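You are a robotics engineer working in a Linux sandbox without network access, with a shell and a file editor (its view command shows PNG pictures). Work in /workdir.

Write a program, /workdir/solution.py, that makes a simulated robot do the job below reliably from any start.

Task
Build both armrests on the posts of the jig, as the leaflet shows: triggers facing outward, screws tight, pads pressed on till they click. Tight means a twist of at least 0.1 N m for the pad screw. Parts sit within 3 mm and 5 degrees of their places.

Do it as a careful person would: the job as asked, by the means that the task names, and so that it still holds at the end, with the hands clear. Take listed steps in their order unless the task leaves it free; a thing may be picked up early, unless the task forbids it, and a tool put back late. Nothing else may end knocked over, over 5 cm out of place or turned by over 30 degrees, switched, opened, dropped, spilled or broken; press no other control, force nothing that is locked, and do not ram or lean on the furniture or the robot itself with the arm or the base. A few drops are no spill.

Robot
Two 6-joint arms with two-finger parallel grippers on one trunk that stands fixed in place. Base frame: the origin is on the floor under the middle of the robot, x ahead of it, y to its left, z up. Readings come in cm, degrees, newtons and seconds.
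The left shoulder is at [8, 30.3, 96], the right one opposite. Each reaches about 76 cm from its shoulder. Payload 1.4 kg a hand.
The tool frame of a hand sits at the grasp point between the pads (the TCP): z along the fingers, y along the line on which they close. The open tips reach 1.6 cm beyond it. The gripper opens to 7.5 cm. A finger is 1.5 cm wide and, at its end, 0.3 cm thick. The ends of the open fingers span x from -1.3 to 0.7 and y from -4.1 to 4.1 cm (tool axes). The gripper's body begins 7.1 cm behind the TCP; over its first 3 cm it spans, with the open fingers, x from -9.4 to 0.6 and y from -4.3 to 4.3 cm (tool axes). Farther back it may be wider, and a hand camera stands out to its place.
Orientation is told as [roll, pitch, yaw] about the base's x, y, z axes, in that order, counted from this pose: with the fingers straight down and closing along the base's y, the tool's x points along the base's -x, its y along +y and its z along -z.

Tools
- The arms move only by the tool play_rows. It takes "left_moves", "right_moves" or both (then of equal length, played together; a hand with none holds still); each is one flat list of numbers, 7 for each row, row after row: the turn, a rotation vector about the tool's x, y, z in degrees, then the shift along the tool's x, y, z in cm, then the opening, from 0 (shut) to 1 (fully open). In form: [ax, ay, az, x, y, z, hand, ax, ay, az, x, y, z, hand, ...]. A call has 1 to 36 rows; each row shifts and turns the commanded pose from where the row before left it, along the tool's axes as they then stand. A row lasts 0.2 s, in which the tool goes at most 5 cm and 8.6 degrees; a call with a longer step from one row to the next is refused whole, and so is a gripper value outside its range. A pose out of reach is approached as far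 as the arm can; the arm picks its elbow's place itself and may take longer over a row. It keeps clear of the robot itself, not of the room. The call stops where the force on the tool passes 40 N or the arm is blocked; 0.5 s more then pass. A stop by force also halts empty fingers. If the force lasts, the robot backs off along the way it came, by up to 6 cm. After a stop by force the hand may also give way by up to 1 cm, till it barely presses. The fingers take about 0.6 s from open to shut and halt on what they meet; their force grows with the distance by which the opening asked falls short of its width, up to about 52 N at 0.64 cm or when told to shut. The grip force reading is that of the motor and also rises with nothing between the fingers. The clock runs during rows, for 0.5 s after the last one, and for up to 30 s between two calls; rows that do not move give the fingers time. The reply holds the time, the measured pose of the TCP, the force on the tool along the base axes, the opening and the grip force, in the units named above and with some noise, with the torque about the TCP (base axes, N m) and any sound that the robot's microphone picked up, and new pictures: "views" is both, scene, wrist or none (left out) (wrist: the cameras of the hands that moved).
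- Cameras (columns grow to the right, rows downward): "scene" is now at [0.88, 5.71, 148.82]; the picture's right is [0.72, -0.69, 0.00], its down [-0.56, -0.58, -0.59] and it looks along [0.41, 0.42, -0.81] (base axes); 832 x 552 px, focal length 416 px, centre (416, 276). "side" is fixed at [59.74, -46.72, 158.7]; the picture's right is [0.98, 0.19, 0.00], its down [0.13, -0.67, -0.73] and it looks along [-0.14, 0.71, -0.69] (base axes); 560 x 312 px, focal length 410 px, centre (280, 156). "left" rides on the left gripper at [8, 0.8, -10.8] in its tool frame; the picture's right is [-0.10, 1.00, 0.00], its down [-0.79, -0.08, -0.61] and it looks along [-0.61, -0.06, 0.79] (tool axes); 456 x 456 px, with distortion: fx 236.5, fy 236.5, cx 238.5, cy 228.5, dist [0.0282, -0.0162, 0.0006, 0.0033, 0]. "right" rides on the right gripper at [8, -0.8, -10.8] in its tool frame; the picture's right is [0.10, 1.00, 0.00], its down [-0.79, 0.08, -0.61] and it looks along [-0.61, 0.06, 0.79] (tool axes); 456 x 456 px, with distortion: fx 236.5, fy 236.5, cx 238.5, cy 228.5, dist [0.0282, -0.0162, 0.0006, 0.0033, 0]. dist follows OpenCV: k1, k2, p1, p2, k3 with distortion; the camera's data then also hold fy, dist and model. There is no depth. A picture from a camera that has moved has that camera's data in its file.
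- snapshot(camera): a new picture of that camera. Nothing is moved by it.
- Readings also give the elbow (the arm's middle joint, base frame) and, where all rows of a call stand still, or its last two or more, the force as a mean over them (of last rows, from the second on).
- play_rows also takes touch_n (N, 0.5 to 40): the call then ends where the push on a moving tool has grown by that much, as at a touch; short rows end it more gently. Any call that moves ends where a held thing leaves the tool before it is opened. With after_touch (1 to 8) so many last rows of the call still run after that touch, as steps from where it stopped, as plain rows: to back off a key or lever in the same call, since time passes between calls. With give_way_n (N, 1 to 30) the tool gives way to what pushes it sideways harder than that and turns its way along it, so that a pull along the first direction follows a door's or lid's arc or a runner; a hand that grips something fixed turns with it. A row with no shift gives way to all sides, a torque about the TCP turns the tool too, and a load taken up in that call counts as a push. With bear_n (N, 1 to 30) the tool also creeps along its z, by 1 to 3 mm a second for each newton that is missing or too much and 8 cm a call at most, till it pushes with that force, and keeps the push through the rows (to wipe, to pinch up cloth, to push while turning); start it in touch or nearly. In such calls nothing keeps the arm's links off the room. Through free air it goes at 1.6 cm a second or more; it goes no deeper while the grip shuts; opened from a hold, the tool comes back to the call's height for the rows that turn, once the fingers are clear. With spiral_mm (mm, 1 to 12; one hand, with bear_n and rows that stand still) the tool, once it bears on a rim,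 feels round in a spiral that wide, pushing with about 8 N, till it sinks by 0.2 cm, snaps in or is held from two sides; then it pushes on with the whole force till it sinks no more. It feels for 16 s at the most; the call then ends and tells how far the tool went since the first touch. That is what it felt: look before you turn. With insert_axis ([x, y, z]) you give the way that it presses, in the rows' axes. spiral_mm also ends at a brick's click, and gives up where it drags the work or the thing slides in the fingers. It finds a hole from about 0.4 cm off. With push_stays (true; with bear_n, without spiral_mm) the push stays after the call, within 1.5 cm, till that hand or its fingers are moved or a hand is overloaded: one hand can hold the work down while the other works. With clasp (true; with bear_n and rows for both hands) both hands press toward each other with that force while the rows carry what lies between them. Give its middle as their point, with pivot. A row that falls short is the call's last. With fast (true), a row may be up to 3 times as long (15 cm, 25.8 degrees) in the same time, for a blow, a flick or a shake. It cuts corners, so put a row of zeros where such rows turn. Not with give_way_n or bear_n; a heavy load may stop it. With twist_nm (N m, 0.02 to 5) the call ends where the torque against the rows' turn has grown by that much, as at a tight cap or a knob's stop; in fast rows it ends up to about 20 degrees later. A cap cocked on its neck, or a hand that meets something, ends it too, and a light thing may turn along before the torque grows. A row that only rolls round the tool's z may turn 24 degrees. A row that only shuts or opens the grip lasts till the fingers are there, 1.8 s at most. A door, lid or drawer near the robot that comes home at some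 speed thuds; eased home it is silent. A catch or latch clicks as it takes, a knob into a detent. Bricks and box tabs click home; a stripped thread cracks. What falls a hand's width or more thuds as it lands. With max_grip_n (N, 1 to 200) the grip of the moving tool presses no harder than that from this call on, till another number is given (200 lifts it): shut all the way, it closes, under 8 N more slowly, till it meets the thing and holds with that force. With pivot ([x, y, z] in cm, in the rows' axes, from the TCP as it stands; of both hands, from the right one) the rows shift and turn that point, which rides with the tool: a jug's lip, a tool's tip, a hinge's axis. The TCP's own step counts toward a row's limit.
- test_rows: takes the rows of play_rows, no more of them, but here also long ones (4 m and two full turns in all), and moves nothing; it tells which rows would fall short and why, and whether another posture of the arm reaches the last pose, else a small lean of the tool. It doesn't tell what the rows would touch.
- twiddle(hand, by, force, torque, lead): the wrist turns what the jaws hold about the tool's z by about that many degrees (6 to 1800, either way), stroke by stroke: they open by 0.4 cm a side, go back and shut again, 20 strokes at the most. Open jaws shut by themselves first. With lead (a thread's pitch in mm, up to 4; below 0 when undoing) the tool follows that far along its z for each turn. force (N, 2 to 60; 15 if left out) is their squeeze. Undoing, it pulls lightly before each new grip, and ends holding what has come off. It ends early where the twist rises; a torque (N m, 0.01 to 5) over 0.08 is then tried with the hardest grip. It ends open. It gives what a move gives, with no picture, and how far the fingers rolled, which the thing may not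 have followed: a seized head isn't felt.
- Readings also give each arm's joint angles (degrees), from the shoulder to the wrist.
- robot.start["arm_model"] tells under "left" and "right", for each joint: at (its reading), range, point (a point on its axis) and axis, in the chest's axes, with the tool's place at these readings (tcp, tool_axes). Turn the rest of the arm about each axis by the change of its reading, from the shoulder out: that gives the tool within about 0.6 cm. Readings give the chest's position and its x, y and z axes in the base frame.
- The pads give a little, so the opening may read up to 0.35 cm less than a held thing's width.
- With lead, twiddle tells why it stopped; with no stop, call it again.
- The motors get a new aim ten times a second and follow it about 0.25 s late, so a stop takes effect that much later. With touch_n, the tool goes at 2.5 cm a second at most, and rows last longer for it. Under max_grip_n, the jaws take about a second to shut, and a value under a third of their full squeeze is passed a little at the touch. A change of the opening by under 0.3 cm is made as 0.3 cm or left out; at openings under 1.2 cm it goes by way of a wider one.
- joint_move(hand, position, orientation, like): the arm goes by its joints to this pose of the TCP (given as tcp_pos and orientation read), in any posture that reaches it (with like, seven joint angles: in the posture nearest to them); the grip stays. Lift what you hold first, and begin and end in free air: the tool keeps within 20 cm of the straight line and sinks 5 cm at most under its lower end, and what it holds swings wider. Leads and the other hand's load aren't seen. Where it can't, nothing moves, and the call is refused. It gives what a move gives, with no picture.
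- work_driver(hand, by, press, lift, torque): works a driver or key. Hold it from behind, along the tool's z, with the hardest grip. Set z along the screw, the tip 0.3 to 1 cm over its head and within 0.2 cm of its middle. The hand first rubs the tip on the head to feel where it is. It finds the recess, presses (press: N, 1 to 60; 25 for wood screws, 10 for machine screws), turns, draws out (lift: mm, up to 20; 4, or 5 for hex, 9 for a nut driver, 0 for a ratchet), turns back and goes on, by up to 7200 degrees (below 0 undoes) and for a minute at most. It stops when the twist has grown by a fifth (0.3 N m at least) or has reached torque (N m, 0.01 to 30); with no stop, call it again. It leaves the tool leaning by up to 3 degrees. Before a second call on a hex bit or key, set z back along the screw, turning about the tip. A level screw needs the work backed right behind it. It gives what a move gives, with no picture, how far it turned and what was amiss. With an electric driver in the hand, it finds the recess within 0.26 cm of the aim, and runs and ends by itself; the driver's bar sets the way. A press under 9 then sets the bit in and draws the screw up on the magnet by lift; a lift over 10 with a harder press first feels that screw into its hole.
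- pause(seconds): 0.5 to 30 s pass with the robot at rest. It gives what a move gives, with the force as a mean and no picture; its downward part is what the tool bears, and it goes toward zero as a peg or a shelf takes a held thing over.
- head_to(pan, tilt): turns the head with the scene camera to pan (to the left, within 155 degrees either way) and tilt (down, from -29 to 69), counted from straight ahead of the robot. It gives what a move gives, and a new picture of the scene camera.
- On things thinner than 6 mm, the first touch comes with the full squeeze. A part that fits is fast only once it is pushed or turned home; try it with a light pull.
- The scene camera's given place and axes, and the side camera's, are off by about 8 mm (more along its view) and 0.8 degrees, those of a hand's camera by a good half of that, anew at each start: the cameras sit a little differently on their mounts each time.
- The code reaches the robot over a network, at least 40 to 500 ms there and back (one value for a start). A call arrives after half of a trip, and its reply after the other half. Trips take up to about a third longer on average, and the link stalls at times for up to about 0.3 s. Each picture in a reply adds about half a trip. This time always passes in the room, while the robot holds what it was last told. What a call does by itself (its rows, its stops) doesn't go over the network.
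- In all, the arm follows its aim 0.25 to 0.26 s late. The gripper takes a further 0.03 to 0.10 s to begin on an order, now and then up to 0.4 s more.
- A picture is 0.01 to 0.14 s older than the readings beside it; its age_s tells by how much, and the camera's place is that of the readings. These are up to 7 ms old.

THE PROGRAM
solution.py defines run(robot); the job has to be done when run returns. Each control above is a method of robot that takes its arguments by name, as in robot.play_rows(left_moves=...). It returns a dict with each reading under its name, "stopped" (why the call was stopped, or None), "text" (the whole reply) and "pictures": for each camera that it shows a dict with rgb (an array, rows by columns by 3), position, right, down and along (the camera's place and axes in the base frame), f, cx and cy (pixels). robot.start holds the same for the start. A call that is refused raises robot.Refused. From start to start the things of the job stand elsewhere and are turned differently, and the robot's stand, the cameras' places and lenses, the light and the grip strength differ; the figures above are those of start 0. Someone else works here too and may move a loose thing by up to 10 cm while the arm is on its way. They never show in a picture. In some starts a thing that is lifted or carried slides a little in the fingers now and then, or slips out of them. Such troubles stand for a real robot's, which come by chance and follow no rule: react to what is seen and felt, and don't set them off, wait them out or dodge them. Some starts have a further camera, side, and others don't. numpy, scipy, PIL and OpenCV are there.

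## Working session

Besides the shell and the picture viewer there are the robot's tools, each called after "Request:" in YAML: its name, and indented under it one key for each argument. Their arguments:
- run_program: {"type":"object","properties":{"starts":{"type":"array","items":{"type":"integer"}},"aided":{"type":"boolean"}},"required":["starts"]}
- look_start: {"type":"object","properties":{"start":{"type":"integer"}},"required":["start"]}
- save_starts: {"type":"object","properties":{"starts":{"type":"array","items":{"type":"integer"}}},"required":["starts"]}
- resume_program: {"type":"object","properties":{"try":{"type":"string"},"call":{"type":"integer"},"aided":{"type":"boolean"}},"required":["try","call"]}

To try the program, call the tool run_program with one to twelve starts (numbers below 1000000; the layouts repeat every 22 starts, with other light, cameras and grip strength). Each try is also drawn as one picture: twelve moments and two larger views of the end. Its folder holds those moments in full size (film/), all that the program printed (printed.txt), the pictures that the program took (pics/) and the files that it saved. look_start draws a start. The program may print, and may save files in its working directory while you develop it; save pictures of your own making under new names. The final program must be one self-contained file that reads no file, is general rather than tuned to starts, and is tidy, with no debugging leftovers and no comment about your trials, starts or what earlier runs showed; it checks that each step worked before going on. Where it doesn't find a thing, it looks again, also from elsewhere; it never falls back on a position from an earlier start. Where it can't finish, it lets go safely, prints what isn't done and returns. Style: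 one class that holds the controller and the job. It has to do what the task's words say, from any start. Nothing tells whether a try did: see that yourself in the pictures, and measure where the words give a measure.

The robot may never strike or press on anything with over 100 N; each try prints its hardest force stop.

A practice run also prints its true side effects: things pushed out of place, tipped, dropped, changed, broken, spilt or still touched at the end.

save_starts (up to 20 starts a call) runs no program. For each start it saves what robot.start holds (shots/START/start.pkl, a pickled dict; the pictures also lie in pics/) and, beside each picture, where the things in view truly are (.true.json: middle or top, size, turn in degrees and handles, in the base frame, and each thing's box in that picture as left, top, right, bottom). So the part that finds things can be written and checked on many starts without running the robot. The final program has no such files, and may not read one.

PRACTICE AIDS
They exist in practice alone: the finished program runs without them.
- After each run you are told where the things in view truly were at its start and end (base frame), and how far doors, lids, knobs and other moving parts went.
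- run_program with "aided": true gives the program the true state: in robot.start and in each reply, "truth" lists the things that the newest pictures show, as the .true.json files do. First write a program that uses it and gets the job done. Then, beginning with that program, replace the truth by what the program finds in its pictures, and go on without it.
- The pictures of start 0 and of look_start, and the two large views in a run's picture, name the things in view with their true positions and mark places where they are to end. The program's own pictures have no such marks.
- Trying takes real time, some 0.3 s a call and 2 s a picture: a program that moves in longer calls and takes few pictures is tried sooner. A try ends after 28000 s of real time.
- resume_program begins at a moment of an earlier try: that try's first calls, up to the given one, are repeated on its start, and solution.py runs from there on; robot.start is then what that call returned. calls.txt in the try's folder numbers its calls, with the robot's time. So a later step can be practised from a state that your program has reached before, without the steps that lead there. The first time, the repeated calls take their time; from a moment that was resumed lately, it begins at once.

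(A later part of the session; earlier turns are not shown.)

```bash
cd /workdir && sed -n 330,800p src/f_job.py
```

```text
    def seat_pad(self, arm, seat):
        """Hook the pad's pocket over one corner of the plate, draw it against the plate's end and side, and level it."""
        def askew(side, end, roll, pitch, across, along, height=0):
            return (seat.host.pose @ seat.offset @ shift(-1.9 * side, 7 * end, 1.1 + height) @ rot(Y, side * roll) @ rot(X, -end * pitch)
                    @ shift(side * (1.9 + across), end * (along - 7)) @ inv(arm.grip))

        self.approach(arm, seat)
        corners = sorted(itertools.product((1, -1), repeat=2), key=lambda signs: -joint_room(inverse(arm, askew(*signs, 6, 2.5, 0, 0, 0.9))))
        for side, end in corners:
            point, axes = self.tip(arm), (seat.host.pose @ seat.offset)[:3, :3] * [side, end, 1]
            self.line(arm, askew(side, end, 6, 2.5, 0.3, 0.3, 0.9))
            self.settle(arm, askew(side, end, 6, 2.5, 0.3, 0.3), point, 0.6, 1.1, 0.08, 4, 0.6)
            for pose, force in (((6, 2.5, 0.3, 0.3), [0, 0, -3]), ((6, 2.5, 0.3, 0), [0, -3, -2.5]), ((6, 0, 0.3, 0), [0, -2.5, -3]),
                                ((6, 0, 0, 0), [-4, 0, -3]), ((0, 0, 0, 0, -0.5), [-3, 0, -5]), ((0, 0, 0, 0, -0.9), [0, 0, -6])):
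                self.lean(arm, askew(side, end, *pose), point, axes @ force)
            self.lean(arm, self.tool(arm), point, [0, 0, -1], 2)
            self.measure(arm)
            self.note('pad', self.misfit(arm.held, seat))
            if (self.misfit(arm.held, seat) < [0.5, 0.55]).all():
                return
            self.line(arm, self.over(arm, seat, seat.part.entry + 0.8), learn=0)
            self.check_grip(arm)
            self.measure(arm)
        raise Trouble('the pad does not go onto its plate')

    def press_home(self, pad):
        """Press on the middle of a pad with shut fingers, harder each time, till it clicks."""
        top, options = apply(pad.pose, [0, 0, PAD_HEIGHT]), []
        tools = np.array([pinch(*top, heading, tilt) for heading in range(-80, 81, 10) for tilt in range(0, 61, 4)])
        for arm in self.arms.values():
            for tool, cost in zip(tools, self.grasp_costs(arm, pad, tools, 0, 2.5)):
                if np.isfinite(cost):
                    q = inverse(arm, tool)
                    way = apply(tool, FINGER_ENDS) - link_poses(arm, q)[2][:3, 3]
                    force = np.r_[way[:2] / max(-way[2], norm(way[:2]) / 0.4), -1]
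                    options.append((cost + 30 * abs(self.lead(arm, q, (FINGER_ENDS, force))).max(), arm, tool, force))
        if not options:
            raise Trouble('no hand reaches the top of the pad')
        cost, arm, tool, force = min(options, key=first)
        self.note('press', cost, arm.name, inverse(arm, tool), force)
        self.park(self.other(arm))
        self.travel(arm, shift(z=2.5) @ tool)
        self.jaws(arm, 0, 20)
        self.line(arm, shift(z=-0.2) @ tool, learn=0)
        for newtons in (18, 22, 26, 30, 34, 38):
            self.bear(arm, inverse(arm, tool), FINGER_ENDS, 5)
            self.lean(arm, tool, FINGER_ENDS, newtons * force, 4, 2)
            self.note('  pressed', newtons, apply(self.tool(arm), FINGER_ENDS) - apply(tool, FINGER_ENDS), self.reply[arm.name + '_wrist_force'])
            self.lean(arm, tool, FINGER_ENDS, [0, 0, -3], 3, 0)
            if self.heard('snap'):
                break
        self.line(arm, shift(z=2.5) @ tool, learn=0)
        if not self.heard('snap'):
            raise Trouble('the pad did not click')

    def heard(self, word):
        return any(word in sound for sound in self.sounds)

    def insert(self, arm, seat, grasp):
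        """Put the held part into its seat and let go of it; if it does not rest there as it should, take it again."""
        thing, self.sounds = arm.held, []
        for attempt in range(3):
            if attempt:
                thing.pose = flat(*thing.pose[:2, 3], yaw_of(thing.pose), max(thing.pose[2, 3], (seat.host.pose @ seat.offset)[2, 3] + grasp.release))
                self.pick(arm, thing, grasp)
            if thing.kind == 'pad':
                self.seat_pad(arm, seat)
            else:
                self.enter(arm, seat, grasp.release)
            if thing.kind == 'column':
                self.slide_down(arm, seat)
            elif thing.kind == 'plate':
                self.hover(arm, seat, 0.35, highest=0.13, lowest=-0.13, looks=6)
            elif thing.kind == 'screw':
                self.note('unrelaxed', self.miss(arm, seat), apply(inv(seat.host.pose @ seat.offset) @ self.tool(arm), FINGER[:, :3])[:, 2].min())
                self.check_swing(arm, seat)
            self.note('down', self.miss(arm, seat))
            self.release(arm, [0, 0, 3.5])
            if thing.kind == 'screw':
                self.unsure = arm, thing
            if self.unsure or self.seated(arm, thing, seat):
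                return
        self.forget(thing)
        raise Trouble('the %s does not stay in its seat' % thing.kind)

    def check_swing(self, arm, seat):
        """A screw that has swung round in the fingers draws the hand aside. It is taken out along its length, or it would lever the plate."""
        self.relax(arm)
        aside = seat.host.pose[:3, :2] @ self.miss(arm, seat)[:2]
        if norm(aside) > 0.4:
            self.line(arm, shift(*0.4 * unit(aside) + [0, 0, 0.9]) @ self.tool(arm), learn=0)
            raise Trouble('the screw has swung round in the fingers')

    def check_seat(self):
        """Look whether the part that is in doubt rests in its seat."""
        arm, thing = self.unsure
        thing.seat.post.parts.pop(thing.seat.name, None)
        thing.loose = True
        self.park(self.other(arm))
        if thing.kind == 'screw':
            self.check_screw(thing, thing.seat)
        elif not self.seated(arm, thing, thing.seat, (1, 2), 0.15):
            self.forget(thing)
        self.unsure = None

    def check_screw(self, screw, seat):
        """Look down into a plate. A screw that stands in its hole counts as mounted; one that leans or has toppled goes back to the table."""
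        plate, place, findings = seat.post.parts['plate'], seat.host.pose @ seat.offset, []
        self.things = [thing for thing in self.things if thing is not screw and not astray(thing)]
        for _ in range(6):
            view = self.look_down(apply(place, [0, 0, 0.5]), 16, 0.98)
            if view is None:
                raise Trouble('there is no way to look into the plate')
            plate.pose = plate.usual
            self.align(view)
            share = self.follow_plate([view], plate)
            if share > 0.42:
                findings.append(stray_screw(view, plate, np.copysign(3.6, (inv(plate.pose) @ place)[1, 3])))
            self.note('SCREW', share, findings and (round(findings[-1][0], 3), findings[-1][2]), view.arm.name, unit(world(view.camera)[:3, 3] - place[:3, 3])[2], pictures=[(view, [plate, body('screw', findings[-1][1] if findings and findings[-1][0] > 0.035 else place @ shift(z=0.68))])])
            if len(findings) == 3 or len(findings) == 1 and findings[0][0] < 0.022 and not findings[0][2]:
                break
            self.look_elsewhere(view, place[:3, 3])
        if not findings:
            for name in ('plate', *holes(seat.post)):
                self.forget(seat.post.parts.pop(name, screw))
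            return
        strength, pose, _ = sorted(findings, key=first)[len(findings) // 2]
        toppled, gone = strength > 0.033, np.mean([empty for _, _, empty in findings]) > 0.5
        if toppled or screw is self.leaning and not gone:
            stray = body('screw', pose if toppled else place @ shift(z=seat.part.stand))
            stray.loose = stray.sure = True
            self.things.append(stray)
            move = self.choose_move(stray, [seat], False)
            if move is None:
                raise Trouble('no hand gets at the screw in the plate')
            self.note('RETRIEVE', move.arm.name, move.cost, bool(move.grasp.twists), inverse(move.arm, pose @ move.grasp.approach))
            self.pick(move.arm, stray, move.grasp)
            self.put_down(move.arm, move.target)
        elif gone:
            self.forget(screw)
        else:
            self.things.append(screw)
            self.count_in(screw, seat, place)

    def count_in(self, thing, seat, pose):
        thing.pose = thing.usual = pose @ shift(z=seat.part.stand)
        thing.loose, seat.post.parts[seat.name] = False, thing

    def seated(self, arm, thing, seat, looks=(0, 1, 2), caution=0):
        """Whether a part is seen to rest in its seat, and so counts as mounted. In doubt, the hand's camera looks again from elsewhere."""
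        part, let_go, place = seat.part, thing.pose, seat.host.pose @ seat.offset
        for look in looks:
            if look:
                options, rays = self.viewpoints(arm, top_of(thing), part.distance - 4, part.distance + 6)
                if len(options):
                    self.travel(arm, options[np.argmax(unit(rays)[:, 2] + self.random.uniform(0, 0.4, len(options)))], hold=3)
            views, results = self.views(arm, self.other(arm)), []
            for guess, roam in ((place, 0), (let_go, 0), (let_go, 2)):
                results.append(self.inspect(thing, views, guess, roam))
                share, thing.pose = max(results, key=first)
                beside, over = self.misfit(thing, seat)
                self.note('INSERTED', thing.kind, share, self.misfit(thing, seat))
                if share > caution + (0.45 if thing.kind in SHINY else 0.6) and beside < part.play and over < 0.4:
                    found = to_step(inv(place) @ thing.pose) * [1, 1, 0, 0, 0, 1] * (thing.kind in ('trigger', 'plate'))
                    self.count_in(thing, seat, place @ from_step(found))
                    return True
        return False

    def misfit(self, thing, seat):
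        """How far the marks of a part lie beside their places at the most, and how far over them."""
        marks = PARTS[thing.kind].marks
        misses = apply(inv(seat.host.pose) @ thing.pose, marks) - apply(seat.offset, marks)
        return np.array([norm(misses[:, :2]).max(), misses[:, 2].max()])

    def inspect(self, thing, views, guess, roam):
        """How much of a part's outline is seen where it has come to rest on the jig, and its pose. It is sought near a guess."""
        part = loosened(thing.kind, guess, [0.3, 0.3, 0.5, 4, 4, 4], guess @ shift(*PARTS[thing.kind].middle))
        fixed = [t for t in self.things if not t.loose and t.kind in ('jig', 'column', 'trigger', 'plate') and t is not thing]
        others = [part] + [t for t in self.things if t is not thing]
        if roam:
            search([(view, part) for view in views], others, [part.parent], roam, 24)
        results = fit([(view, item) for item in [part] + fixed for view in views], others, (5, 4, 3, 2, 2), 3).reshape(-1, len(views), 2)
        self.note('inspected', results[0], part.parent.step, np.array([overall(r) for r in results[1:]]), pictures=[(view, [part]) for view in views])
        return overall(results[0]), world(part)

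    def seats(self, kind, post, hole=0):
        """The poses in which a part may go onto a post; hole tells a screw's place along the column's top."""
        height, yaws = SEATS[kind]
        if kind == 'column':
            host, offsets = self.jig, [shift(0, 7 * post.side, height) @ rot(Z, 90 * post.side)]
        else:
            host = {**post.plan, **post.parts}['plate' if kind == 'pad' else 'column']
            height -= post.driven.get(hole, 0)
            offsets = [shift(1.35 * (kind == 'trigger'), hole, height) @ rot(Z, yaw) for yaw in yaws]
        return [Record(post=post, name=hole or kind, part=PARTS[kind], host=host, offset=offset) for offset in offsets]

    def open_seats(self, kind):
        """The seats that a part of this kind may take next. Of a post's screws the far one comes first, so no hand passes over one."""
        seats = []
        for post in self.posts:
            for name in [name for name in (holes(post) if kind == 'screw' else [kind]) if name not in post.parts][:1]:
                seats += self.seats(kind, post, name if kind == 'screw' else 0)
        return seats

    # ------------------------------------------------------------ the driver

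    def draw_driver(self, places):
        """Take the driver from its holder, with the arm and the grasp that reach all places; each is a list of poses that would serve."""
        grasps = GRASPS['driver']

        def costs(arm):
            return self.put_costs(arm, self.driver, [self.driver.pose], grasps, 7.5)[0] + sum(
                self.put_costs(arm, self.driver, poses, grasps, 2.5).min(0) for poses in places)

        cost, arm, grasp = min(((cost, arm, grasp.pose) for arm in self.arms.values() for cost, grasp in zip(costs(arm), grasps)), key=first)
        if not np.isfinite(cost):
            raise Trouble('no grasp of the driver reaches all places')
        self.park(self.other(arm))
        arm.opening = FULL_OPENING
        view = self.go_and_look(arm, self.driver.pose @ grasp @ shift(z=-6))
        foot = body('block', self.holder.pose, sigma=[0.6, 0.6, 0.05, 0.1, 0.1, 2])
        pair = [body('driver', DRIVER_STOWED, foot), body('holder', np.eye(4), foot)]
        results = fit([(view, item) for item in pair], pair, (6, 4, 3, 2, 2), 10)
        self.note('driver', cost, results, foot.step, view.hand.step, pictures=[(view, pair[::-1])])
        if results[0, 1] < 0.5:
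            raise Trouble('the driver is not in its holder')
        self.driver.pose, self.holder.pose = map(world, pair)
        self.holder.usual = self.holder.pose
        self.trust(arm, view.hand)
        goal = self.driver.pose @ grasp
        self.line(arm, goal)
        self.settle(arm, goal, FINGERTIPS, -0.15, 0.15, 0.08)
        self.jaws(arm, 0)
        start, arm.aim = self.tool(arm), arm.read.copy()
        arm.held, arm.grip, arm.grip_width = self.driver, inv(start) @ self.driver.pose, grasps[0].width
        self.note('gripped', to_step(inv(goal) @ start), arm.width)
        self.check_grip(arm)
        for rise in range(1, 9):
            self.line(arm, shift(z=rise) @ start, learn=0)
            self.note('  drawn', rise, to_step(inv(self.holder.pose) @ self.driver.pose), self.reply[arm.name + '_wrist_force'])
            if self.tool(arm)[2, 3] < start[2, 3] + rise - 2.5:
                raise Trouble('the driver sticks in its holder')
        return arm

    def set_bit(self, arm, seat):
        """Put the bit into a screw's recess."""
        self.approach(arm, seat)
        for aside in self.feel_about(arm, seat):
            self.hover(arm, seat, seat.part.mouth, aside, lowest=0.2)
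            height = self.miss(arm, seat)[2]
            self.probe(arm, self.tip(arm), height - seat.part.stand + 0.15, height - seat.part.entry - 0.1)
            self.measure(arm)
            miss = self.miss(arm, seat)
            self.note('bit', miss)
            if norm(miss[:2] - aside) < 0.17 and miss[2] < seat.part.mouth - 0.16:
                return
            self.hoist(arm, self.tip(arm), seat.part.entry + 0.5 - miss[2])
        self.balk(seat, 'the bit does not find the screw')

    def balk(self, seat, reason):
        """Leave off driving a screw. If the bit has never got hold of it, it does not stand straight and is to be put in anew."""
        self.leaning = None if seat.name in seat.post.driven else seat.post.parts[seat.name]
        raise Trouble(reason)

    def run_screw(self, arm, seat):
        """Press the driver on till its clutch clicks; returns whether the screw is tight."""
        start, height = self.tool(arm), self.miss(arm, seat)[2]
        force, most, heights, twists, self.sounds = 11.0, 15.0, [], [], []
        self.bear(arm, inverse(arm, start), self.tip(arm), 6)
        for _ in range(30):
            q = inverse(arm, shift(z=max(self.miss(arm, seat)[2] - height, -1.4)) @ start)
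            while self.bear(arm, q, self.tip(arm), force)['stopped'] and force > 8:
                force = most = force - 0.75
            reply = self.call('pause', seconds=2)
            heights.append(self.miss(arm, seat)[2])
            twists.append(reply[arm.name + '_moment'][2])
            self.note('  run', force, self.miss(arm, seat), twists[-1], reply[arm.name + '_wrist_force'])
            strayed = norm(self.miss(arm, seat)[:2]) > 0.8 or heights[-1] < -1.8
            if self.heard('click') or strayed or len(heights) > 8 and heights[-9] - heights[-1] < 0.04:
                break
            if len(heights) > 1 and heights[-2] - heights[-1] < 0.08:
                force = min(force + 0.75, most)
        twisted = self.heard('click') or np.mean(twists[-3:]) - np.percentile(twists, 10) > 0.22
        self.bear(arm, q, self.tip(arm), 3)
        # The twist that is left in the bit wedges it in the recess.
        centre = apply(self.tool(arm), self.tip(arm))
        unwound = shift(*centre) @ rot(Z, 8) @ shift(*-centre) @ self.tool(arm)
        self.line(arm, unwound, learn=0, push=(self.tip(arm), [0, 0, -3]))
        self.measure(arm)
        miss = self.miss(arm, seat)
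        self.note('run', twisted, miss, self.reply[arm.name + '_moment'])
        seated = norm(miss[:2]) < 0.45 and miss[2] > -0.8
        if seated:
            seat.post.driven[seat.name] = np.clip(seat.part.stand - miss[2] + seat.post.driven.get(seat.name, 0), 0, 0.75)
        for turn in (0, 5, -5, 10):
            self.line(arm, shift(z=3.5) @ shift(*centre) @ rot(Z, turn) @ shift(*-centre) @ unwound, learn=0)
            self.note('  out', self.miss(arm, seat))
            if self.miss(arm, seat)[2] > miss[2] + 1.2:
                if not seated and len(heights) < 3:
                    self.balk(seat, 'the bit slides off the screw')
                return twisted and seated and seat.post.driven[seat.name] > 0.42
        raise Trouble('the bit sticks in the screw')

    def slide_down(self, arm, seat):
        """Let the held part slide down its guide till it stops; returns how far it then is over its seat."""
        height, stalls = self.miss(arm, seat)[2], 0
        for _ in range(15):
            self.line(arm, self.over(arm, seat, max(height - 1, -0.2)), step=0.3, learn=0.3 * (height > 1), push=(self.tip(arm), [0, 0, -0.5]))
            self.note('  slid', self.miss(arm, seat), self.reply[arm.name + '_wrist_force'])
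            before, height = height, self.miss(arm, seat)[2]
            stalls = stalls + 1 if height > before - 0.05 else 0
            if stalls > 2 * (height > 1):
                break
        return height

    def stow_driver(self, arm):
        seat = Record(part=PARTS['driver'], host=self.holder, offset=DRIVER_STOWED)
        for attempt in range(3):
            if attempt:
                self.line(arm, self.over(arm, seat, seat.part.entry + 1.5), learn=0)
            self.enter(arm, seat)
            if self.slide_down(arm, seat) < 1.5:
                break
        self.note('stowed', self.miss(arm, seat))
        arm.held, self.driver.pose = None, self.holder.pose @ DRIVER_STOWED
        self.jaws(arm, FULL_OPENING)
        self.line(arm, self.tool(arm) @ shift(z=-6), learn=0)
```

```bash
cd /workdir && cat src/g_main.py; cat stub_dev.py; cat devb.py; cat x20.py; cat x18.py; cat hk.py
```

```text
    # ------------------------------------------------------------ the job

    def lacking(self, kind):
        """How many parts of a kind are still to be mounted."""
        return PARTS[kind].count - sum(part.kind == kind for post in self.posts for part in post.parts.values())

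    def take_inventory(self):
        """Find all loose parts; a screw may also lie in a plate."""
        self.survey()
        for kind in ('column', 'pad', 'plate', 'trigger', 'spring'):
            self.locate(kind, self.lacking(kind))
        if not self.locate('screw', self.lacking('screw'), sweep=False):
            riders = 0
            for plate in self.loose('plate'):
                view, plate = self.look_at(plate)
                riders += bool(plate and self.rider(view, plate))
            if not self.locate('screw', self.lacking('screw') - riders):
                self.survey()
                if not self.locate('screw', self.lacking('screw') - riders, sweep=False):
                    self.doubtful = self.loose('plate')
        self.things = [thing for thing in self.things if thing.sure or not thing.loose]
        self.counted = True

    def rider(self, view, plate):
        """The end of a plate near which a screw lies in it, or 0."""
        short = sum(thing.sure for thing in self.loose('screw')) < self.lacking('screw')
        strength, place = clutter(view, plate, [thing for thing in self.things if thing is not plate])
        self.note('clutter', strength, place, short, pictures=[(view, [plate])])
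        likely = strength > 0.14 or plate in self.doubtful if short else strength > 0.22 and plate.tries < 3
        return np.copysign(1, place) if likely and plate.tries < 5 else 0

    def gather(self, step):
        """Bring one of those parts of later steps into the open that the growing armrests would put out of reach; returns whether there was one."""
        for thing in [thing for thing in self.things if thing.loose and thing.sure and thing.tries < 5]:
            before = STEPS[:STEPS.index(thing.kind)]
            if step in before and norm(thing.pose[:2, 3] - self.jig.pose[:2, 3]) < 28:
                present = self.things
                self.things = [other for other in present if not (other.loose and other.kind in before)] + [
                    part for post in self.posts for kind, part in post.plan.items() if kind in before]
                later = self.ease_of_pick(thing)
                self.things = present
                if later > 1.3 and later >= self.ease_of_pick(thing) + 0.3:
                    self.note('GATHER', thing.kind, thing.pose[:2, 3], later)
                    self.carry(*self.look_at(thing), False)
                    return True
        return False

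    def carry(self, view, thing, direct=True):
        """Take a part that a view has just shown one move nearer to its seat."""
        if thing is None:
            raise Trouble('a part is no longer where it was')
        thing.tries += 1
        end = self.rider(view, thing) if thing.kind == 'plate' and direct else 0
        move = self.choose_move(thing, self.open_seats(thing.kind), direct and not end)
        if move is None:
            remote = from_shoulder(apply(thing.pose, box_beads(BOXES[thing.kind])[:, :3])).min() > 62
            (self.drag if remote and thing.kind in FOOTPRINTS else self.rake)(thing)
            return
        self.note('MOVE', thing.kind, thing.pose[:2, 3], move.arm.name, move.cost, move.seat and (move.seat.post.side, move.seat.name), bool(move.grasp.twists), inverse(move.arm, thing.pose @ move.grasp.approach), inverse(move.arm, move.target @ move.grasp.pose))
        self.pick(move.arm, thing, move.grasp)
        if move.seat:
            self.insert(move.arm, move.seat, move.grasp)
            return
        if end:
            self.doubtful = [plate for plate in self.doubtful if plate is not thing]
            self.tip_out(move.arm, end, move.target[:3, 3])
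        self.put_down(move.arm, move.target)
        if end:
            self.survey()
            self.locate('screw', self.lacking('screw'), sweep=False)

    def free_hands(self):
        """Draw the hands back from whatever they are near, and put away what they hold."""
        for arm in self.arms.values():
            for _ in range(5):
                if self.clearance(arm, self.joints(arm), partner=False) < 1:
                    higher = inverse(arm, shift(z=2) @ self.tool(arm))
                    self.drive(arm, [higher if joint_room(higher) > 0 else self.joints(arm) - [0, 2, 0, 0, 0, 0]], learn=0)
        for arm in self.arms.values():
            if arm.held and arm.width < 0.25:
                self.lose(arm)
            elif arm.held is self.driver is not None:
                self.stow_driver(arm)
            elif arm.held:
                self.park(self.other(arm))
                self.set_aside(arm)

    def mount(self, kind):
        for post in self.posts:
            for part in post.parts.values():
                part.pose = part.usual
        if not self.gather(kind):
            self.carry(*self.find(kind))

    def press_pad(self, post):
        self.press_home(post.parts['pad'])
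        post.tight.add('pad')

    def tighten(self):
        """Drive home all screws that are not yet tight."""
        screws = [(post, hole) for post in self.posts for hole in holes(post) if hole not in post.tight]
        arm = self.draw_driver([[seat.host.pose @ seat.offset for seat in self.seats('bit', *screw)] for screw in screws])
        for post, hole in screws:
            self.unsure = arm, post.parts[hole]
            for _ in range(3):
                seats = self.seats('bit', post, hole)
                seat = seats[self.best_pose(arm, [seat.host.pose @ seat.offset for seat in seats], seats[0].part.entry + 1.5)]
                self.set_bit(arm, seat)
                if self.run_screw(arm, seat):
                    post.tight.add(hole)
                    self.note('TIGHT', post.side, hole)
                    break
            else:
                raise Trouble('a screw does not come tight')
        self.unsure = None
        self.stow_driver(arm)

    def to_do(self):
        """What is left of the job, in the leaflet's order: for each step its name and the action that takes it further."""
        if not self.posts:
            return [('find the jig and build the armrests', self.set_up)]
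        steps = [('see whether a part is in its seat', self.check_seat)] * bool(self.unsure)
        steps += [('find the parts', self.take_inventory)] * (not self.counted)
        for kind in STEPS:
            if kind == 'pad':
                steps += [('tighten the screws', self.tighten)] * any(set(holes(post)) - post.tight for post in self.posts)
                steps += [('press a pad home', partial(self.press_pad, post)) for post in self.posts if 'pad' in set(post.parts) - post.tight]
            if self.open_seats(kind):
                steps.append(('mount a %s' % kind, partial(self.mount, kind)))
        return steps + [('take the hands clear', partial(self.park, *self.arms.values()))] * any(map(self.astir, self.arms.values()))

    def progress(self):
        return sum(len(post.parts) + len(post.tight) for post in self.posts)

    def build(self):
        """Work through the steps; after a setback, tidy up, look at the bench anew and go on."""
        best, idle, upset = 0, 0, False
        while self.to_do() and idle < 24 and self.setbacks < 9:
            name, action = self.to_do()[0]
            try:
                if upset and self.posts:
                    self.free_hands()
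                upset = False
                action()
            except (Trouble, ValueError, self.robot.Refused) as trouble:
                print('Setback while trying to %s: %s' % (name, trouble))
                self.note('TROUBLE', trouble)
                self.setbacks, self.counted, upset = self.setbacks + 1, False, True
            self.checkpoint('%04d' % self.n)
            idle += 1
            if self.progress() > best:
                best, idle, self.setbacks = self.progress(), 0, 0

    def run(self):
        try:
            self.build()
        finally:
            left = [name for name, _ in self.to_do()]
            if left:
                self.let_go()
            print('Not done: %s.' % '; '.join(left) if left else 'Both armrests are built.')

    def let_go(self):
        """Put away what the hands hold and take them clear; failing that, open them where they are."""
        for _ in range(2):
            try:
                self.free_hands()
                self.park(*self.arms.values())
                return
            except (Trouble, self.robot.Refused) as trouble:
                print('Setback while letting go: %s' % trouble)
import sys;sys.path.insert(0,'/workdir')
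from full import run
import pickle,sys,glob,os,traceback,time
SRC=''.join(open(f).read() for f in sorted(glob.glob('/workdir/src/*.py')))
open('/tmp/SRC.py','w').write(SRC)
exec(compile(SRC,'/tmp/SRC.py','exec'))
np.set_printoptions(precision=2,suppress=True,linewidth=220)
KIND={'arm column':'column','height trigger':'trigger','trigger spring':'spring','pad plate':'plate','pad screw':'screw','arm pad':'pad','electric cross screwdriver':'driver'}
def overlay(view,items,others=None,box=None,sc=2,gam=.75):
    rgb=np.clip(view.rgb,0,255)
    if box is None: box=(0,0,rgb.shape[1],rgb.shape[0])
    x0,y0,x1,y1=box
    im=cv2.warpAffine(rgb,np.array([[sc,0,-x0*sc],[0,sc,-y0*sc]],float),(int((x1-x0)*sc),int((y1-y0)*sc)),flags=cv2.INTER_CUBIC)
    im=(255*(np.clip(im[...,::-1],0,255)/255.)**gam).astype(np.uint8).copy()
    for it in items:
        p,n,uv,_=outline_points(view,it,items if others is None else others)
        for u,nn in zip((uv-[x0,y0])*sc,n): cv2.circle(im,tuple(int(x) for x in np.round(u*16)),10,(255,255,0),-1,cv2.LINE_AA,4)
    return im
def around(view,p,half): 
    u=project(view,np.array(p,float));return (u[0]-half,u[1]-half,u[0]+half,u[1]+half)
def fmt(a):
    if isinstance(a,np.ndarray): return '['+' '.join('%.2f'%x if abs(x)<10 else '%.0f'%x for x in a.ravel())+']'
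    return '%.2f'%a if isinstance(a,(float,np.floating)) else str(a)
def readlog(run,only=None):
    L=[]
    with open('runs/%s/log.pkl'%run,'rb') as f:
        while f.peek(1):
            e=pickle.load(f);L+=e if isinstance(e,list) else [e]
    return L
import json
class Halt(Exception): pass
class R0: start={}
class Dev(ArmrestBuilder):
    troubles=0
    def __init__(s,robot,state=None):
        s.log=[('start',{},dict(robot.start),{})];s.marks=[];s.out=open('notes.txt','w',buffering=1);s.t0=time.time()
        if state is None: s.n=0;super().__init__(robot)
        else: vars(s).update(pickle.load(open(state,'rb')));s.sounds=[];s.robot=robot;s.reply=robot.start;s.log*=s.n+1;[vars(a).setdefault('lens',make_view(pickle.load(open('/workdir/shots/14/start.pkl','rb'))['pictures'][a.name],None,[])) for a in s.arms.values()];[vars(a).setdefault('friction',np.ones(6)) for a in s.arms.values()];[vars(a).setdefault('relief',0) for a in s.arms.values()];[vars(p).setdefault('driven',{}) for p in s.posts];vars(s).setdefault('last_seen',np.zeros(3));vars(s).setdefault('mislaid',set());vars(s).setdefault('vain_looks',[]);vars(s).setdefault('unsure',None);vars(s).setdefault('leaning',None)
    def checkpoint(s,tag):
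        if s.counted and not os.path.exists('state_inventory.pkl') and tag not in('inventory','setup'): s.checkpoint('inventory')
        if not os.path.exists('state_setup.pkl') and tag!='setup': s.checkpoint('setup')
        s.when=s.reply['time_s'];s.truths(tag)
        pickle.dump({k:v for k,v in vars(s).items() if k not in('robot','log','marks','out','t0','reply','troubles')},open('state_%s.pkl'%tag,'wb'));s.note('CHECKPOINT',tag,'t=%.0f real=%.0f'%(s.reply['time_s'],time.time()-s.t0))
    def note(s,*a,pictures=()):
        print(s.n,*map(fmt,a),file=s.out);s.troubles+=a[0]=='TROUBLE'
        for k,(v,items) in enumerate(pictures):
            it=[i for i in items if i.kind not in('jig','finger')][-1] if any(i.kind not in('jig','finger') for i in items) else items[0]
            c=apply(world(it),PARTS[it.kind].marks[0] if it.kind in PARTS else [0,0,0]);half=dict(pad=170,plate=130,column=130,driver=90,trigger=70).get(it.kind,48)
            cv2.imwrite('o%03d_%s_%d.jpg'%(s.n,a[0].split()[0],k),overlay(v,items,box=around(v,c,half),sc=230/half,gam=.7),[1,92])
    def call(s,control,**k):
        if s.robot is not R0:
            lim=json.load(open('/workdir/dev.json'))
            if time.time()-s.t0>lim['real'] or s.troubles>lim['troubles']: raise Halt('dev limit')
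        d=super().call(control,**k);s.n+=1
        s.flush()
        s.log.append((control,k,dict(d),{h:dict(q=s.joints(a),aim=a.aim.copy(),read=a.read.copy(),slack=a.slack.copy(),width=a.width,mount=a.mount,held=a.held and a.held.kind,grip=a.grip,base=a.base,offset=a.offset) for h,a in s.arms.items()}))
        if d.get('truth') and d.get('pictures'): s.seen_truth={(t['name'],tuple(t['centre'])):t for t in d['truth'] if t['name'] in KIND}
        extra=[l for l in d['text'].split('\n') if 'sound' in l.lower() or 'click' in l.lower() or 'heard' in l.lower()]
        if d.get('stopped') or extra: s.note('!! stopped',d.get('stopped'),extra)
        return d
    def play(s,arm,aims,**k):
        d=super().play(arm,aims,**k);s.log[-1][3][arm.name]['aim']=arm.aim.copy();return d
    def truths(s,tag):
        T=[t for t in getattr(s,'seen_truth',{}).values()]
        s.note('  truth',' '.join('%s(%.1f %.1f %.1f y%s t%s)'%(KIND[t['name']][:3],*t['centre'],t.get('yaw') and int(t['yaw']),t.get('tilt')) for t in T if t['centre'][2]>79.5 and KIND[t['name']]!='driver' or t.get('tilt',0)>4 and KIND[t['name']]!='screw'))
    def mark(s,*tag): s.marks.append((len(s.log)-1,*tag))
    def flush(s):
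        if hasattr(s.robot,'play_rows'):
            with open('log.pkl','ab') as f:
                for e in s.log: pickle.dump(e,f)
            s.log=[]
    def save(s): s.flush();s.note('END t=%.0f real=%.0f cpu=%.0f'%(s.reply['time_s'],time.time()-s.t0,time.process_time()))
    def tell(s,kind,near,cam='scene'):
        d=s.call('snapshot',camera=cam)
        T=[t for t in d.get('truth',[]) if KIND.get(t['name'])==kind and norm(np.array(t['centre'][:2])-near[:2])<9]
        s.note('TRUTH',kind,[(t['centre'],t.get('yaw'),t.get('tilt'),{k:v for k,v in t.items() if k not in('name','centre','size','yaw','tilt','foot_top_z')}) for t in T]);return T
D.tighten()
from devb import *
class Exp(Dev):
    drop=False
    def put_down(s,arm,pose):
        if not s.drop: return super().put_down(arm,pose)
        s.drop=False;k=arm.held.kind;rng=np.random.default_rng(s.n)
        for _ in range(30):
            goal=shift(z=rng.uniform(5,11))@pose@rot(Z,rng.uniform(-40,40))@rot(Y,rng.uniform(-35,35))@rot(X,rng.uniform(-25,25))@inv(arm.grip)
            q=inverse(arm,goal)
            if joint_room(q)>0 and s.clearance(arm,q)>2: break
        s.travel(arm,goal);s.jaws(arm,arm.width+1.5);s.call('pause',seconds=2)
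        s.note('DROPPED',k,goal[:3,3]);s.tell(k,goal[:3,3]);s.lose(arm)
    def attempt(s,f):
        try: s.free_hands();f()
        except Trouble as e: s.note('XT',e);s.counted=False
def run(robot):
    D=Exp(robot)
    try:
        D.set_up();D.checkpoint('setup');D.take_inventory();D.checkpoint('inv')
        far=[t for t in D.loose('pad') if t.pose[0,3]>75]
        behind=[t for t in D.loose('screw') if apply(inv(D.jig.pose),t.pose[:3,3])[0]>6 and abs(apply(inv(D.jig.pose),t.pose[:3,3])[1])<10]
        if far:
            for k in range(5):
                t=max(D.loose('pad'),key=lambda t:t.pose[0,3])
                if t.pose[0,3]<55: break
                D.attempt(lambda:D.carry(*D.look_at(t),False));D.tell('pad',np.array([75,14]))
        elif behind:
            for k in range(4):
                D.attempt(lambda:D.note('GATHERED',D.gather('column')))
        else:
            for kind in ('column','spring','column','spring','column'):
                if time.time()-D.t0>1000: break
                D.drop=True;D.attempt(lambda:D.carry(*D.find(kind),False))
                for k in range(5):
                    if not D.counted: D.attempt(D.take_inventory)
                    down=[t for t in D.loose(kind) if has_fallen(t)]
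                    D.note('STATE',[(fmt(t.pose[:2,3]),fmt(t.pose[2,:3])) for t in D.loose(kind)])
                    if not down: break
                    D.attempt(lambda:D.carry(*D.look_at(down[0]),False))
                    for t in D.loose(kind)[-1:]: D.tell(kind,t.pose[:3,3])
        D.note('DONE')
    except Halt: D.note('HALTED')
    except Exception: D.note('FAILED',traceback.format_exc()[-700:])
    finally: D.save()
from devb import *
def load(f):
    D=Dev.__new__(Dev);vars(D).update(pickle.load(open(f,'rb')));D.note=lambda *a,**k:None;vars(D).setdefault('vain_looks',[]);vars(D).setdefault('unsure',None);[vars(t).setdefault('votes',0) for t in D.things];return D
if __name__=='__main__':
  for f in ['runs/070_start88/state_pads.pkl']+sorted(glob.glob('runs/069_start66/state_*.pkl'))[-4:-2]:
    D=load(f);print(f)
    for t in D.things:
        if t.kind in('pad','driver','holder','jig') : print(' ',t.kind,t.pose[:3,3],round(float(yaw_of(t.pose))),from_shoulder(apply(t.pose,box_beads(BOXES[t.kind])[:,:3])).min().round(1))
    print(D.lacking('screw'),[p.tight for p in D.posts])
```

```bash
cd /workdir && cat src/e_plan.py
```

```text
    # ------------------------------------------------------------ choosing grasps

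    def grasp_costs(self, arm, thing, tools, openings, rise):
        """The cost of each tool pose at a thing, to be reached from rise above; infinite where it is impossible."""
        low, high = inverse(arm, tools), inverse(arm, shift(z=rise) @ tools)
        room = np.minimum(joint_room(low), joint_room(high))
        costs = np.full(room.shape, np.inf)
        gaps = partial(self.clearance, arm, ignore=[thing], table=False, load=False, partner=False, sweep=rise)
        for opening in np.unique(openings):
            chosen = np.argwhere((room > 0) & (np.asarray(openings) == opening))
            for k in range(0, len(chosen), 150):
                at = tuple(chosen[k:k + 150].T)
                gap = gaps(low[at], opening)
                bare, tight = gap.copy(), abs(gap + 0.18) <= 0.3
                if tight.any():
                    bare[tight] = gaps(low[at][tight], opening, spare=0.6)
                tips = apply(tools[at], FINGER[:, :3])[..., 2].min(-1) - TABLE
                tilt = np.degrees(np.arccos(-tools[at][:, 2, 2]))
                stretch = np.interp(np.minimum(low[at], high[at])[:, 2], [24, 38, 62], [5, 1, 0])
                cost = (0.08 * np.maximum(12 - room[at], 0) + 1.5 * np.maximum(0.9 - gap, 0) + 8 * np.maximum(0.12 - gap, 0)
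                        + stretch + 0.02 * np.maximum(tilt - 25, 0) + 0.003 * abs(low[at][:, 5]))
                costs[at] = np.where((bare > 0.12) & (tips > 0.03), cost, np.inf)
        return costs

    def pick_costs(self, thing, grasps):
        """The cost of taking a thing from where it lies, for each arm (rows) and grasp (columns)."""
        tools = thing.pose @ np.array([grasp.approach for grasp in grasps])
        openings, fitting = np.array([grasp.opening for grasp in grasps]), abs(tools[:, 2, 1]) < 0.2
        if astray(thing):
            # Both fingers have to go inside the plate, or they would take its flange as well.
            plate = min((other for other in self.things if other.kind == 'plate'), key=lambda other: norm(top_of(other) - top_of(thing)))
            inside = inv(plate.pose) @ tools
            fitting &= abs(apply(inside, FINGERTIPS)[:, 0]) + abs(inside[:, 0, 1]) * openings / 2 < 1.8
        own = np.where(fitting, [grasp.cost for grasp in grasps], np.inf)
        return np.array([own + self.grasp_costs(arm, thing, tools, openings, 3.5) for arm in self.arms.values()])

    def put_costs(self, arm, thing, poses, grasps, rise, release=False):
        """The cost of holding a thing at each pose (rows) with each grasp (columns)."""
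        tools = shift(z=[release * grasp.release for grasp in grasps]) @ (np.array(poses)[:, None] @ [grasp.pose for grasp in grasps])
        return self.grasp_costs(arm, thing, tools, [grasp.width + 0.9 for grasp in grasps], rise)

    def best_pose(self, arm, poses, rise):
        """The index of the pose to which the arm best brings what it holds."""
        costs = self.put_costs(arm, arm.held, poses, [grasp(inv(arm.grip), arm.width)], rise)[:, 0]
        if not np.isfinite(costs.min()):
            raise Trouble('the %s cannot be brought to a place' % arm.held.kind)
        return costs.argmin()

    def staging_poses(self, thing, rest=None):
        """Poses on free parts of the table where a thing can be put down to be gripped anew."""
        rest = RESTS[thing.kind][0][0] if rest is None else rest
        yaws = np.arange(0, 360, 15 if thing.kind == 'screw' else 30)
        spheres, boxes = box_beads(BOXES[thing.kind]), self.obstacles([thing])
        spots = []
        for x, y in itertools.product(np.arange(-32, -4, 4), np.arange(-28, 29, 4)):
            spot = apply(self.jig.pose, [x, y, 0])
            poses = flat(spot[0], spot[1], yaws) @ rest
            gaps = box_gap(place_beads(poses, spheres), *boxes)
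            if spot[0] > 26 and (x < -16 or abs(y) > 20) and gaps.max() > 2.5:
                spots.append((min(gaps.mean(), 6), spot, poses[gaps > 2.5]))
        chosen = []
        for _, spot, poses in sorted(spots, key=first, reverse=True):
            if all(norm(spot - taken) > 7 for taken, _ in chosen):
                chosen.append((spot, poses))
        if not chosen:
            raise Trouble('there is no room to put a %s down' % thing.kind)
        return np.concatenate([poses for _, poses in chosen])

    def choose_move(self, thing, seats, direct=True):
        """The first carry of the cheapest way to one of the seats, or for a fallen part onto its feet.

        Returns the arm, the grasp, and the seat or a pose on the table; None if no grasp serves."""
        grasps, arms, rest = GRASPS[thing.kind], list(self.arms.values()), None
        targets, rise = [seat.host.pose @ seat.offset for seat in seats], PARTS[thing.kind].entry + 1.5
        if has_fallen(thing):
            grasps = [grasp for grasp in TURNING_GRASPS[thing.kind] if abs(thing.pose[2] @ grasp.pose[:, 1]) < 0.2]
            targets, rise = [pose for rest in righted(thing) for pose in self.staging_poses(thing, rest)], 3.5
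            rest, seats, direct = shift(*-top_of(thing)[:2], -TABLE) @ thing.pose, [], True
        pairs = list(itertools.product(arms, grasps))

        def table(poses, *rise):
            return np.hstack([self.put_costs(arm, thing, poses, grasps, *rise) for arm in arms])

        picks, puts = self.pick_costs(thing, grasps).ravel(), 2 * table(targets, rise, True)
        whim = min(0.6 * self.setbacks, 2)
        picks += self.random.uniform(0, whim, len(picks)) + self.random.uniform(0, whim ** 2, len(arms)).repeat(len(grasps))
        options = picks + puts + (0 if direct else np.inf)
        if not options.min() < puts.min() + 3:
            stages = self.staging_poses(thing, rest)
            staged = table(stages, 3.5)
            again = staged + [grasp.cost for _, grasp in pairs]
            onward = (again + puts.min(0)).min(1)
            onward = np.minimum(onward, 3 + (again + (staged + onward[:, None]).min(0)).min(1))
            if picks.min() > 1.2 and not has_fallen(thing):
                rough = list(twisted_grasps(thing))
                costs = self.pick_costs(thing, rough)
                best = [np.unravel_index(k, costs.shape) for k in np.argsort(costs.ravel())[:12]]
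                pairs += [(arms[a], rough[g]) for a, g in best]
                picks = np.r_[picks, [costs[at] + 0.5 for at in best]]
                staged = np.hstack([staged] + [self.put_costs(arms[a], thing, stages, [rough[g]], 3.5) for a, g in best])
                options = np.pad(options, ((0, 0), (0, len(best))), constant_values=np.inf)
            options = np.vstack([options, picks + staged + onward[:, None] + 3])
            targets += list(stages)
        if not np.isfinite(options.min()):
            return None
        row, column = np.unravel_index(options.argmin(), options.shape)
        return Record(arm=pairs[column][0], grasp=pairs[column][1], target=targets[row],
                      seat=seats[row] if row < len(seats) else None, cost=options.min())

    def ease_of_pick(self, thing):
        """The cost of the best grasp that gets a part off the table."""
        return self.pick_costs(thing, TURNING_GRASPS[thing.kind] if has_fallen(thing) else list(twisted_grasps(thing))).min()

    def choose_stroke(self, thing, means, reach, margin):
        """How to rake a part that no grasp gets at into the open: the arm, the first pose, the way, and where the part should end.

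        means finds the first pose of a stroke, and the room that it leaves."""
        pose, boxes, spheres, options = thing.pose, self.obstacles([thing]), box_beads(BOXES[thing.kind]), []
        for spot, way, poses in strokes(thing, margin):
            if from_shoulder(np.array([spot, spot + way])).max() < reach and box_gap(np.r_[spot, 0][None], *boxes) > 0.3:
                gaps = box_gap(place_beads(poses, spheres), *boxes)
                if gaps.min() > min(gaps[0], 0.5) - 0.1 and norm((poses[-1] - poses[0])[:3, 3]) > 0.5:
                    remote = from_shoulder(apply(poses[-1], spheres[:, :3])).min()
                    options.append((self.random.uniform(0, 8) + max(remote, 58), remote, spot, way, poses[-1]))
        ranked, found = [], []
        for _, remote, spot, way, thing.pose in sorted(options, key=first)[:150]:
            cost = min(self.ease_of_pick(thing), 7 + 0.5 * max(remote - 60, 0))
            ranked.append((cost + 0.15 * norm(way) + self.random.uniform(0, 0.3 * thing.tries), spot, way, thing.pose))
        thing.pose = pose
        for cost, spot, way, outcome in sorted(ranked, key=first):
            if len(found) < 12:
                for arm in self.arms.values():
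                    gap, start = means(arm, thing, spot, way)
                    if gap > 0.03:
                        found.append((cost - 5 * gap, arm, start, way, outcome))
        if not found:
            raise Trouble('no hand gets at the %s' % thing.kind)
        return min(found, key=first)[1:]

    def poke(self, arm, thing, spot, way):
        """The pose in which the shut fingertips come down on a spot and go along a way with the most room; returns the room too."""
        outward = np.degrees(np.arctan2(spot[1] - 30 * arm.side, spot[0] - 6))
        lowest, highest = np.array([[outward - 70, 0, -130, -0.35], [outward + 70, 80, 130, 0.35]])
        guesses = self.random.uniform(lowest, highest, (6000, 4))
        for spread in (0.06, 0.04, 0.03, 0.02, 0.01, 0.01):
            heading, tilt, roll, aside = guesses.T
            tools = rot(Z, heading) @ rot(Y, -tilt) @ FINGERS_DOWN @ rot(Z, roll) @ shift(*np.negative(FINGER_ENDS))
            spots = spot + np.outer(aside, np.cross(unit(way), [0, 0, 1]))
            spots[:, 2] -= apply(tools, list(itertools.product((0.65, -0.45), (0.3, -0.3), [1.55])))[..., 2].min(-1)
            tools = shift(*spots.T) @ tools
            q = inverse(arm, shift(*np.array([[0, 0, 3], [0, 0, 0], way / 2, way, way + [0, 0, 3]]).T) @ tools[:, None])
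            room = joint_room(q).min(1)
            chosen = np.nonzero(room > 0)[0][:300]
            if not len(chosen):
                return 0, None
            gaps = partial(self.clearance, arm, opening=0, partner=False, spare=0.4)
            gap = np.min([gaps(q[chosen, k], ignore=[thing] * (k > 1)) for k in range(5)], 0)
            merits = np.minimum(gap, 0.4) + 0.01 * np.minimum(room[chosen], 10) - 0.002 * tilt[chosen] - 0.1 * abs(aside[chosen])
            best = guesses[chosen[np.argsort(-merits)[:10]]]
            guesses = np.vstack([best, *self.random.normal(best, spread * (highest - lowest), (15, *best.shape))]).clip(lowest, highest)
        return min(gap[merits.argmax()], 0.4), tools[chosen[merits.argmax()]]

    def hook(self, arm, thing, spot, way):
        """The pose in which the driver's bit comes down on a spot and goes along a way most easily; returns the room too."""
        outward, grasps = np.degrees(np.arctan2(spot[1] - 30 * arm.side, spot[0] - 6)), GRASPS['driver'][::2]
        poses = np.array([shift(*spot[:2], TABLE + 1.2) @ rot(Z, outward + turn) @ rot(Y, -lean) for turn in (-20, 0, 20) for lean in (5, 15, 25)])
        paths = shift(*np.outer(way, [0, 0.5, 1])) @ poses[:, None]
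        costs = self.put_costs(arm, self.driver, paths.reshape(-1, 4, 4), grasps, 3.5).reshape(len(poses), -1, len(grasps)).max(1)
        costs = (costs + self.put_costs(arm, self.driver, [self.driver.pose], grasps, 7.5)).min(1)
        gaps = box_gap(place_beads(paths, box_beads(BOXES['driver'])), *self.obstacles([thing, self.driver])).min(1)
        best = np.argmax(np.minimum(gaps, 0.4) - 0.1 * costs)
        return min(gaps[best], 0.4) - 0.1 * costs[best], poses[best]
```

```bash
cd /workdir && grep -n "screw\|astray" src/a_geo.py src/b*.py src/c_motion.py src/d_look.py | head -60; cat full.py
```

```text
src/b1_shapes.py:12:    'screw': [(-0.5, 0.5, -0.5, 0.5, 0, 0.4), (-0.27, 0.27, -0.27, 0.27, -1.4, 0)],
src/b1_shapes.py:23:STEPS = ['column', 'trigger', 'spring', 'plate', 'screw', 'pad']
src/b1_shapes.py:63:    'screw': [(shift(x=0.4) @ SCREW_LYING, 360), (shift(z=0.44) @ rot(Y, 180), 1)],
src/b1_shapes.py:78:def astray(thing):
src/b1_shapes.py:79:    """Whether a thing is a screw that lies loose in a mounted plate."""
src/b1_shapes.py:80:    return thing.kind == 'screw' and thing.loose and thing.pose[2, 3] > TABLE + 5
src/b1_shapes.py:111:    'screw': facts(4, [0, 0, -0.4], [[0, 0, -1.4], [0, 0, -0.8]], 1.4, 1.17, 0.68, turn=5, rubs=(0.33, 0.4, 0.5), play=0.5, distance=18, steep=0.65),
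src/b1_shapes.py:120:         'screw': (8.6, range(0, 360, 10)), 'bit': (8.79, range(0, 360, 10)), 'pad': (0, [0, 180])}
src/b1_shapes.py:124:    """The places of the far and the near screw along the top of a post's column."""
src/b1_shapes.py:139:def screw_grasp(heading, tilt):
src/b1_shapes.py:140:    """The fingers take a screw near the top of its head, so that they stay clear of the plate when it stands in its hole."""
src/b1_shapes.py:153:    'screw': [grasp(screw_grasp(h, t), 0.95, release=0.78) for h in (0, 180) for t in np.arange(-48, 43, 3.0)],
src/b1_shapes.py:167:    'screw': [grasp(inv(RESTS['screw'][0][0]) @ pinch(0.25, 0, 0.06, 0, t), 0.95, twists=ALL_ROUND) for t in STEEP_TILTS]
src/b1_shapes.py:168:             + [grasp(inv(RESTS['screw'][0][0]) @ pinch(0, 0, 0.6, 0, t - 62), 0.5, twists=ALL_ROUND,
src/b1_shapes.py:169:                      approach=inv(RESTS['screw'][1][0]) @ pinch(0, 0, 0.95, 0, t)) for t in (38, 46, 54)],
src/b1_shapes.py:198:                    span, cost = rough.width + 0.9 * (thing.kind == 'screw') * np.sin(angle), 0.3 * np.sin(angle)
src/b1_shapes.py:201:                if thing.kind == 'screw' and thing.pose[2, 2] > 0 and np.sin(angle) > 0.75:
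src/b1_shapes.py:202:                    # Pinched from end to end, a screw would shoot away: the fingers take the rim of its head.
src/b1_shapes.py:204:                    option.squeeze, cost = 10, 0.7 + astray(thing)
src/b2_models.py:58:SHINY = ('spring', 'screw')
src/b2_models.py:72:    'screw': [piece(rod(0, 0, 0, 0.32, 0.47), disc(0, 0, 0.44, 0.2), outline='rim'),
src/b4_detect.py:11:    'screw': ([0.21, -0.14, -0.2], [0.06, 0.07, 0.7], 0.1),
src/b4_detect.py:56:    height = TABLE + (0.4 if kind == 'screw' else size[2] / 2)
src/b4_detect.py:139:    part = resting(kind, pose @ rot(Z, 180 * (facing(view, kind, pose, known) < 0)), turn=20 if kind == 'screw' else 6)
src/b4_detect.py:167:def stray_screw(view, plate, hole):
src/b4_detect.py:168:    """How strongly a screw shows that has toppled out of a hole of a mounted plate, its pose, and whether the hole is empty."""
src/b4_detect.py:171:    # Where the rays pass the heights of a lying screw's head, of a standing one's, and of the flanges.
src/d_look.py:295:        for plate, small in itertools.product(self.loose('plate'), self.loose('screw') + self.loose('spring')):
from devb import *
import json
def run(robot):
    state=None
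    if robot.start['time_s']>1:
        state=json.load(open('/workdir/resume.json'))
        if isinstance(state,list): state=min(state,key=lambda f:abs(pickle.load(open(f,'rb')).get('when',0)-robot.start['time_s']))
    D=Dev(robot,state)
    try:
        exp=json.load(open('/workdir/dev.json')).get('exp')
        if exp: exec(open('/workdir/'+exp).read(),{**globals(),'D':D})
        else: D.build()
        D.note('DONE' if not D.to_do() else 'GAVEUP')
    except Halt: D.note('HALTED')
    except Exception: D.note('FAILED',traceback.format_exc()[-700:])
    finally: D.save()
```

```bash
cd /workdir && cat > t120.py <<'E'
from hk import *
D=load('runs/092_start129/state_0677.pkl');D.leaning=None
import time
for post in D.posts:
    for hole in holes(post):
        screw=post.parts[hole];seat=screw.seat
        keep=D.things
        D.things=[t for t in keep if t is not screw]
        place=seat.host.pose@seat.offset
        stray=body('screw',place@shift(z=seat.part.stand));stray.loose=stray.sure=True
        D.things.append(stray)
        t=time.time()
        m=D.choose_move(stray,[seat],False)
        print(post.side,hole,astray(stray),has_fallen(stray),m and (m.arm.name,round(m.cost,2),m.grasp.twists,m.grasp.opening,m.grasp.width),time.time()-t)
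        if m:
            tool=inv(post.parts['plate'].pose)@stray.pose@m.grasp.approach
            print(tool.round(2), apply(tool,FINGERTIPS))
        D.things=keep
E
python3 t120.py
```

```text
1 -3.6 True False ('left', np.float64(7.99), (), 1.85, 0.95) 8.46696400642395
[[ 0.12  0.99 -0.1   0.28]
 [ 0.73 -0.16 -0.66 -2.79]
 [-0.67  0.   -0.74  2.06]
 [ 0.    0.    0.    1.  ]] [ 0.18 -3.44  1.18]
1 3.6 True False ('right', np.float64(7.21), (), 1.85, 0.95) 8.154348611831665
[[-0.7   0.33  0.63 -0.78]
 [ 0.25  0.94 -0.22  3.84]
 [-0.67  0.   -0.74  2.07]
 [ 0.    0.    0.    1.  ]] [-0.15  3.63  1.19]
-1 3.6 True False ('right', np.float64(7.15), (), 1.85, 0.95) 7.974227428436279
[[-0.14  0.98  0.13 -0.08]
 [ 0.73  0.19 -0.66 -2.77]
 [-0.67  0.   -0.74  2.06]
 [ 0.    0.    0.    1.  ]] [ 0.05 -3.42  1.18]
-1 -3.6 True False ('right', np.float64(7.14), (), 1.85, 0.95) 7.744614362716675
[[-0.01  1.    0.01 -0.01]
 [ 0.74  0.01 -0.67  4.44]
 [-0.67  0.   -0.74  2.08]
 [ 0.    0.    0.    1.  ]] [-0.    3.78  1.19]
```

```bash
cd /workdir && cat > x21.py <<'E'
post=[p for p in D.posts if p.side==1][0];hole=holes(post)[1]
screw=post.parts[hole];seat=screw.seat
place=seat.host.pose@seat.offset
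def truth(tag):
    D.note(tag);return D.tell('screw',place[:3,3])
def attempt(f):
    try: D.free_hands();f()
    except Trouble as e: D.note('XT',e);D.counted=False
D.leaning=screw;D.unsure=(D.arms['left'],screw)
attempt(D.check_seat);truth('RETRIEVED');D.checkpoint('retrieved')
plain=D.release
def crooked(arm,way):
    if arm.held.kind=='screw' and arm.held.seat is not None and D.tool(arm)[2,3]>TABLE+6:
        D.release=plain
        tip=apply(D.tool(arm),D.tip(arm));axis=np.cross([0,0,1],D.tool(arm)[:3,1]);axis=axis/norm(axis)
        goal=shift(z=0.15)@shift(*tip)@from_step(np.r_[0,0,0,20*axis])@shift(*-tip)@D.tool(arm)
        D.line(arm,goal,learn=0);D.measure(arm);D.note('CROOKED',D.miss(arm,arm.held.seat),arm.held.pose[:3,2])
    return plain(arm,way)
D.release=crooked
attempt(lambda:D.carry(*D.find('screw')))
D.release=plain;vars(D).pop('release',None)
truth('PUT');D.checkpoint('crooked')
D.build()
E
sed -n 1,60p src/a_geo.py | grep -n "def from_step" -A6; grep -n "def from_step" -A8 src/a_geo.py; echo '{"real":1500,"troubles":8,"exp":"x21.py"}' > dev.json; cp stub_dev.py solution.py
```

```text
56:def from_step(step):
57-    """The pose of six numbers: a shift and a rotation vector."""
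58-    pose = shift(*step[:3])
59-    pose[:3, :3] = cv2.Rodrigues(np.radians(step[3:]))[0]
60-    return pose
56:def from_step(step):
57-    """The pose of six numbers: a shift and a rotation vector."""
58-    pose = shift(*step[:3])
59-    pose[:3, :3] = cv2.Rodrigues(np.radians(step[3:]))[0]
60-    return pose
61-
62-
63-def to_step(pose):
64-    return np.concatenate([pose[..., :3, 3], Rotation.from_matrix(pose[..., :3, :3]).as_rotvec(degrees=True)], -1)
```

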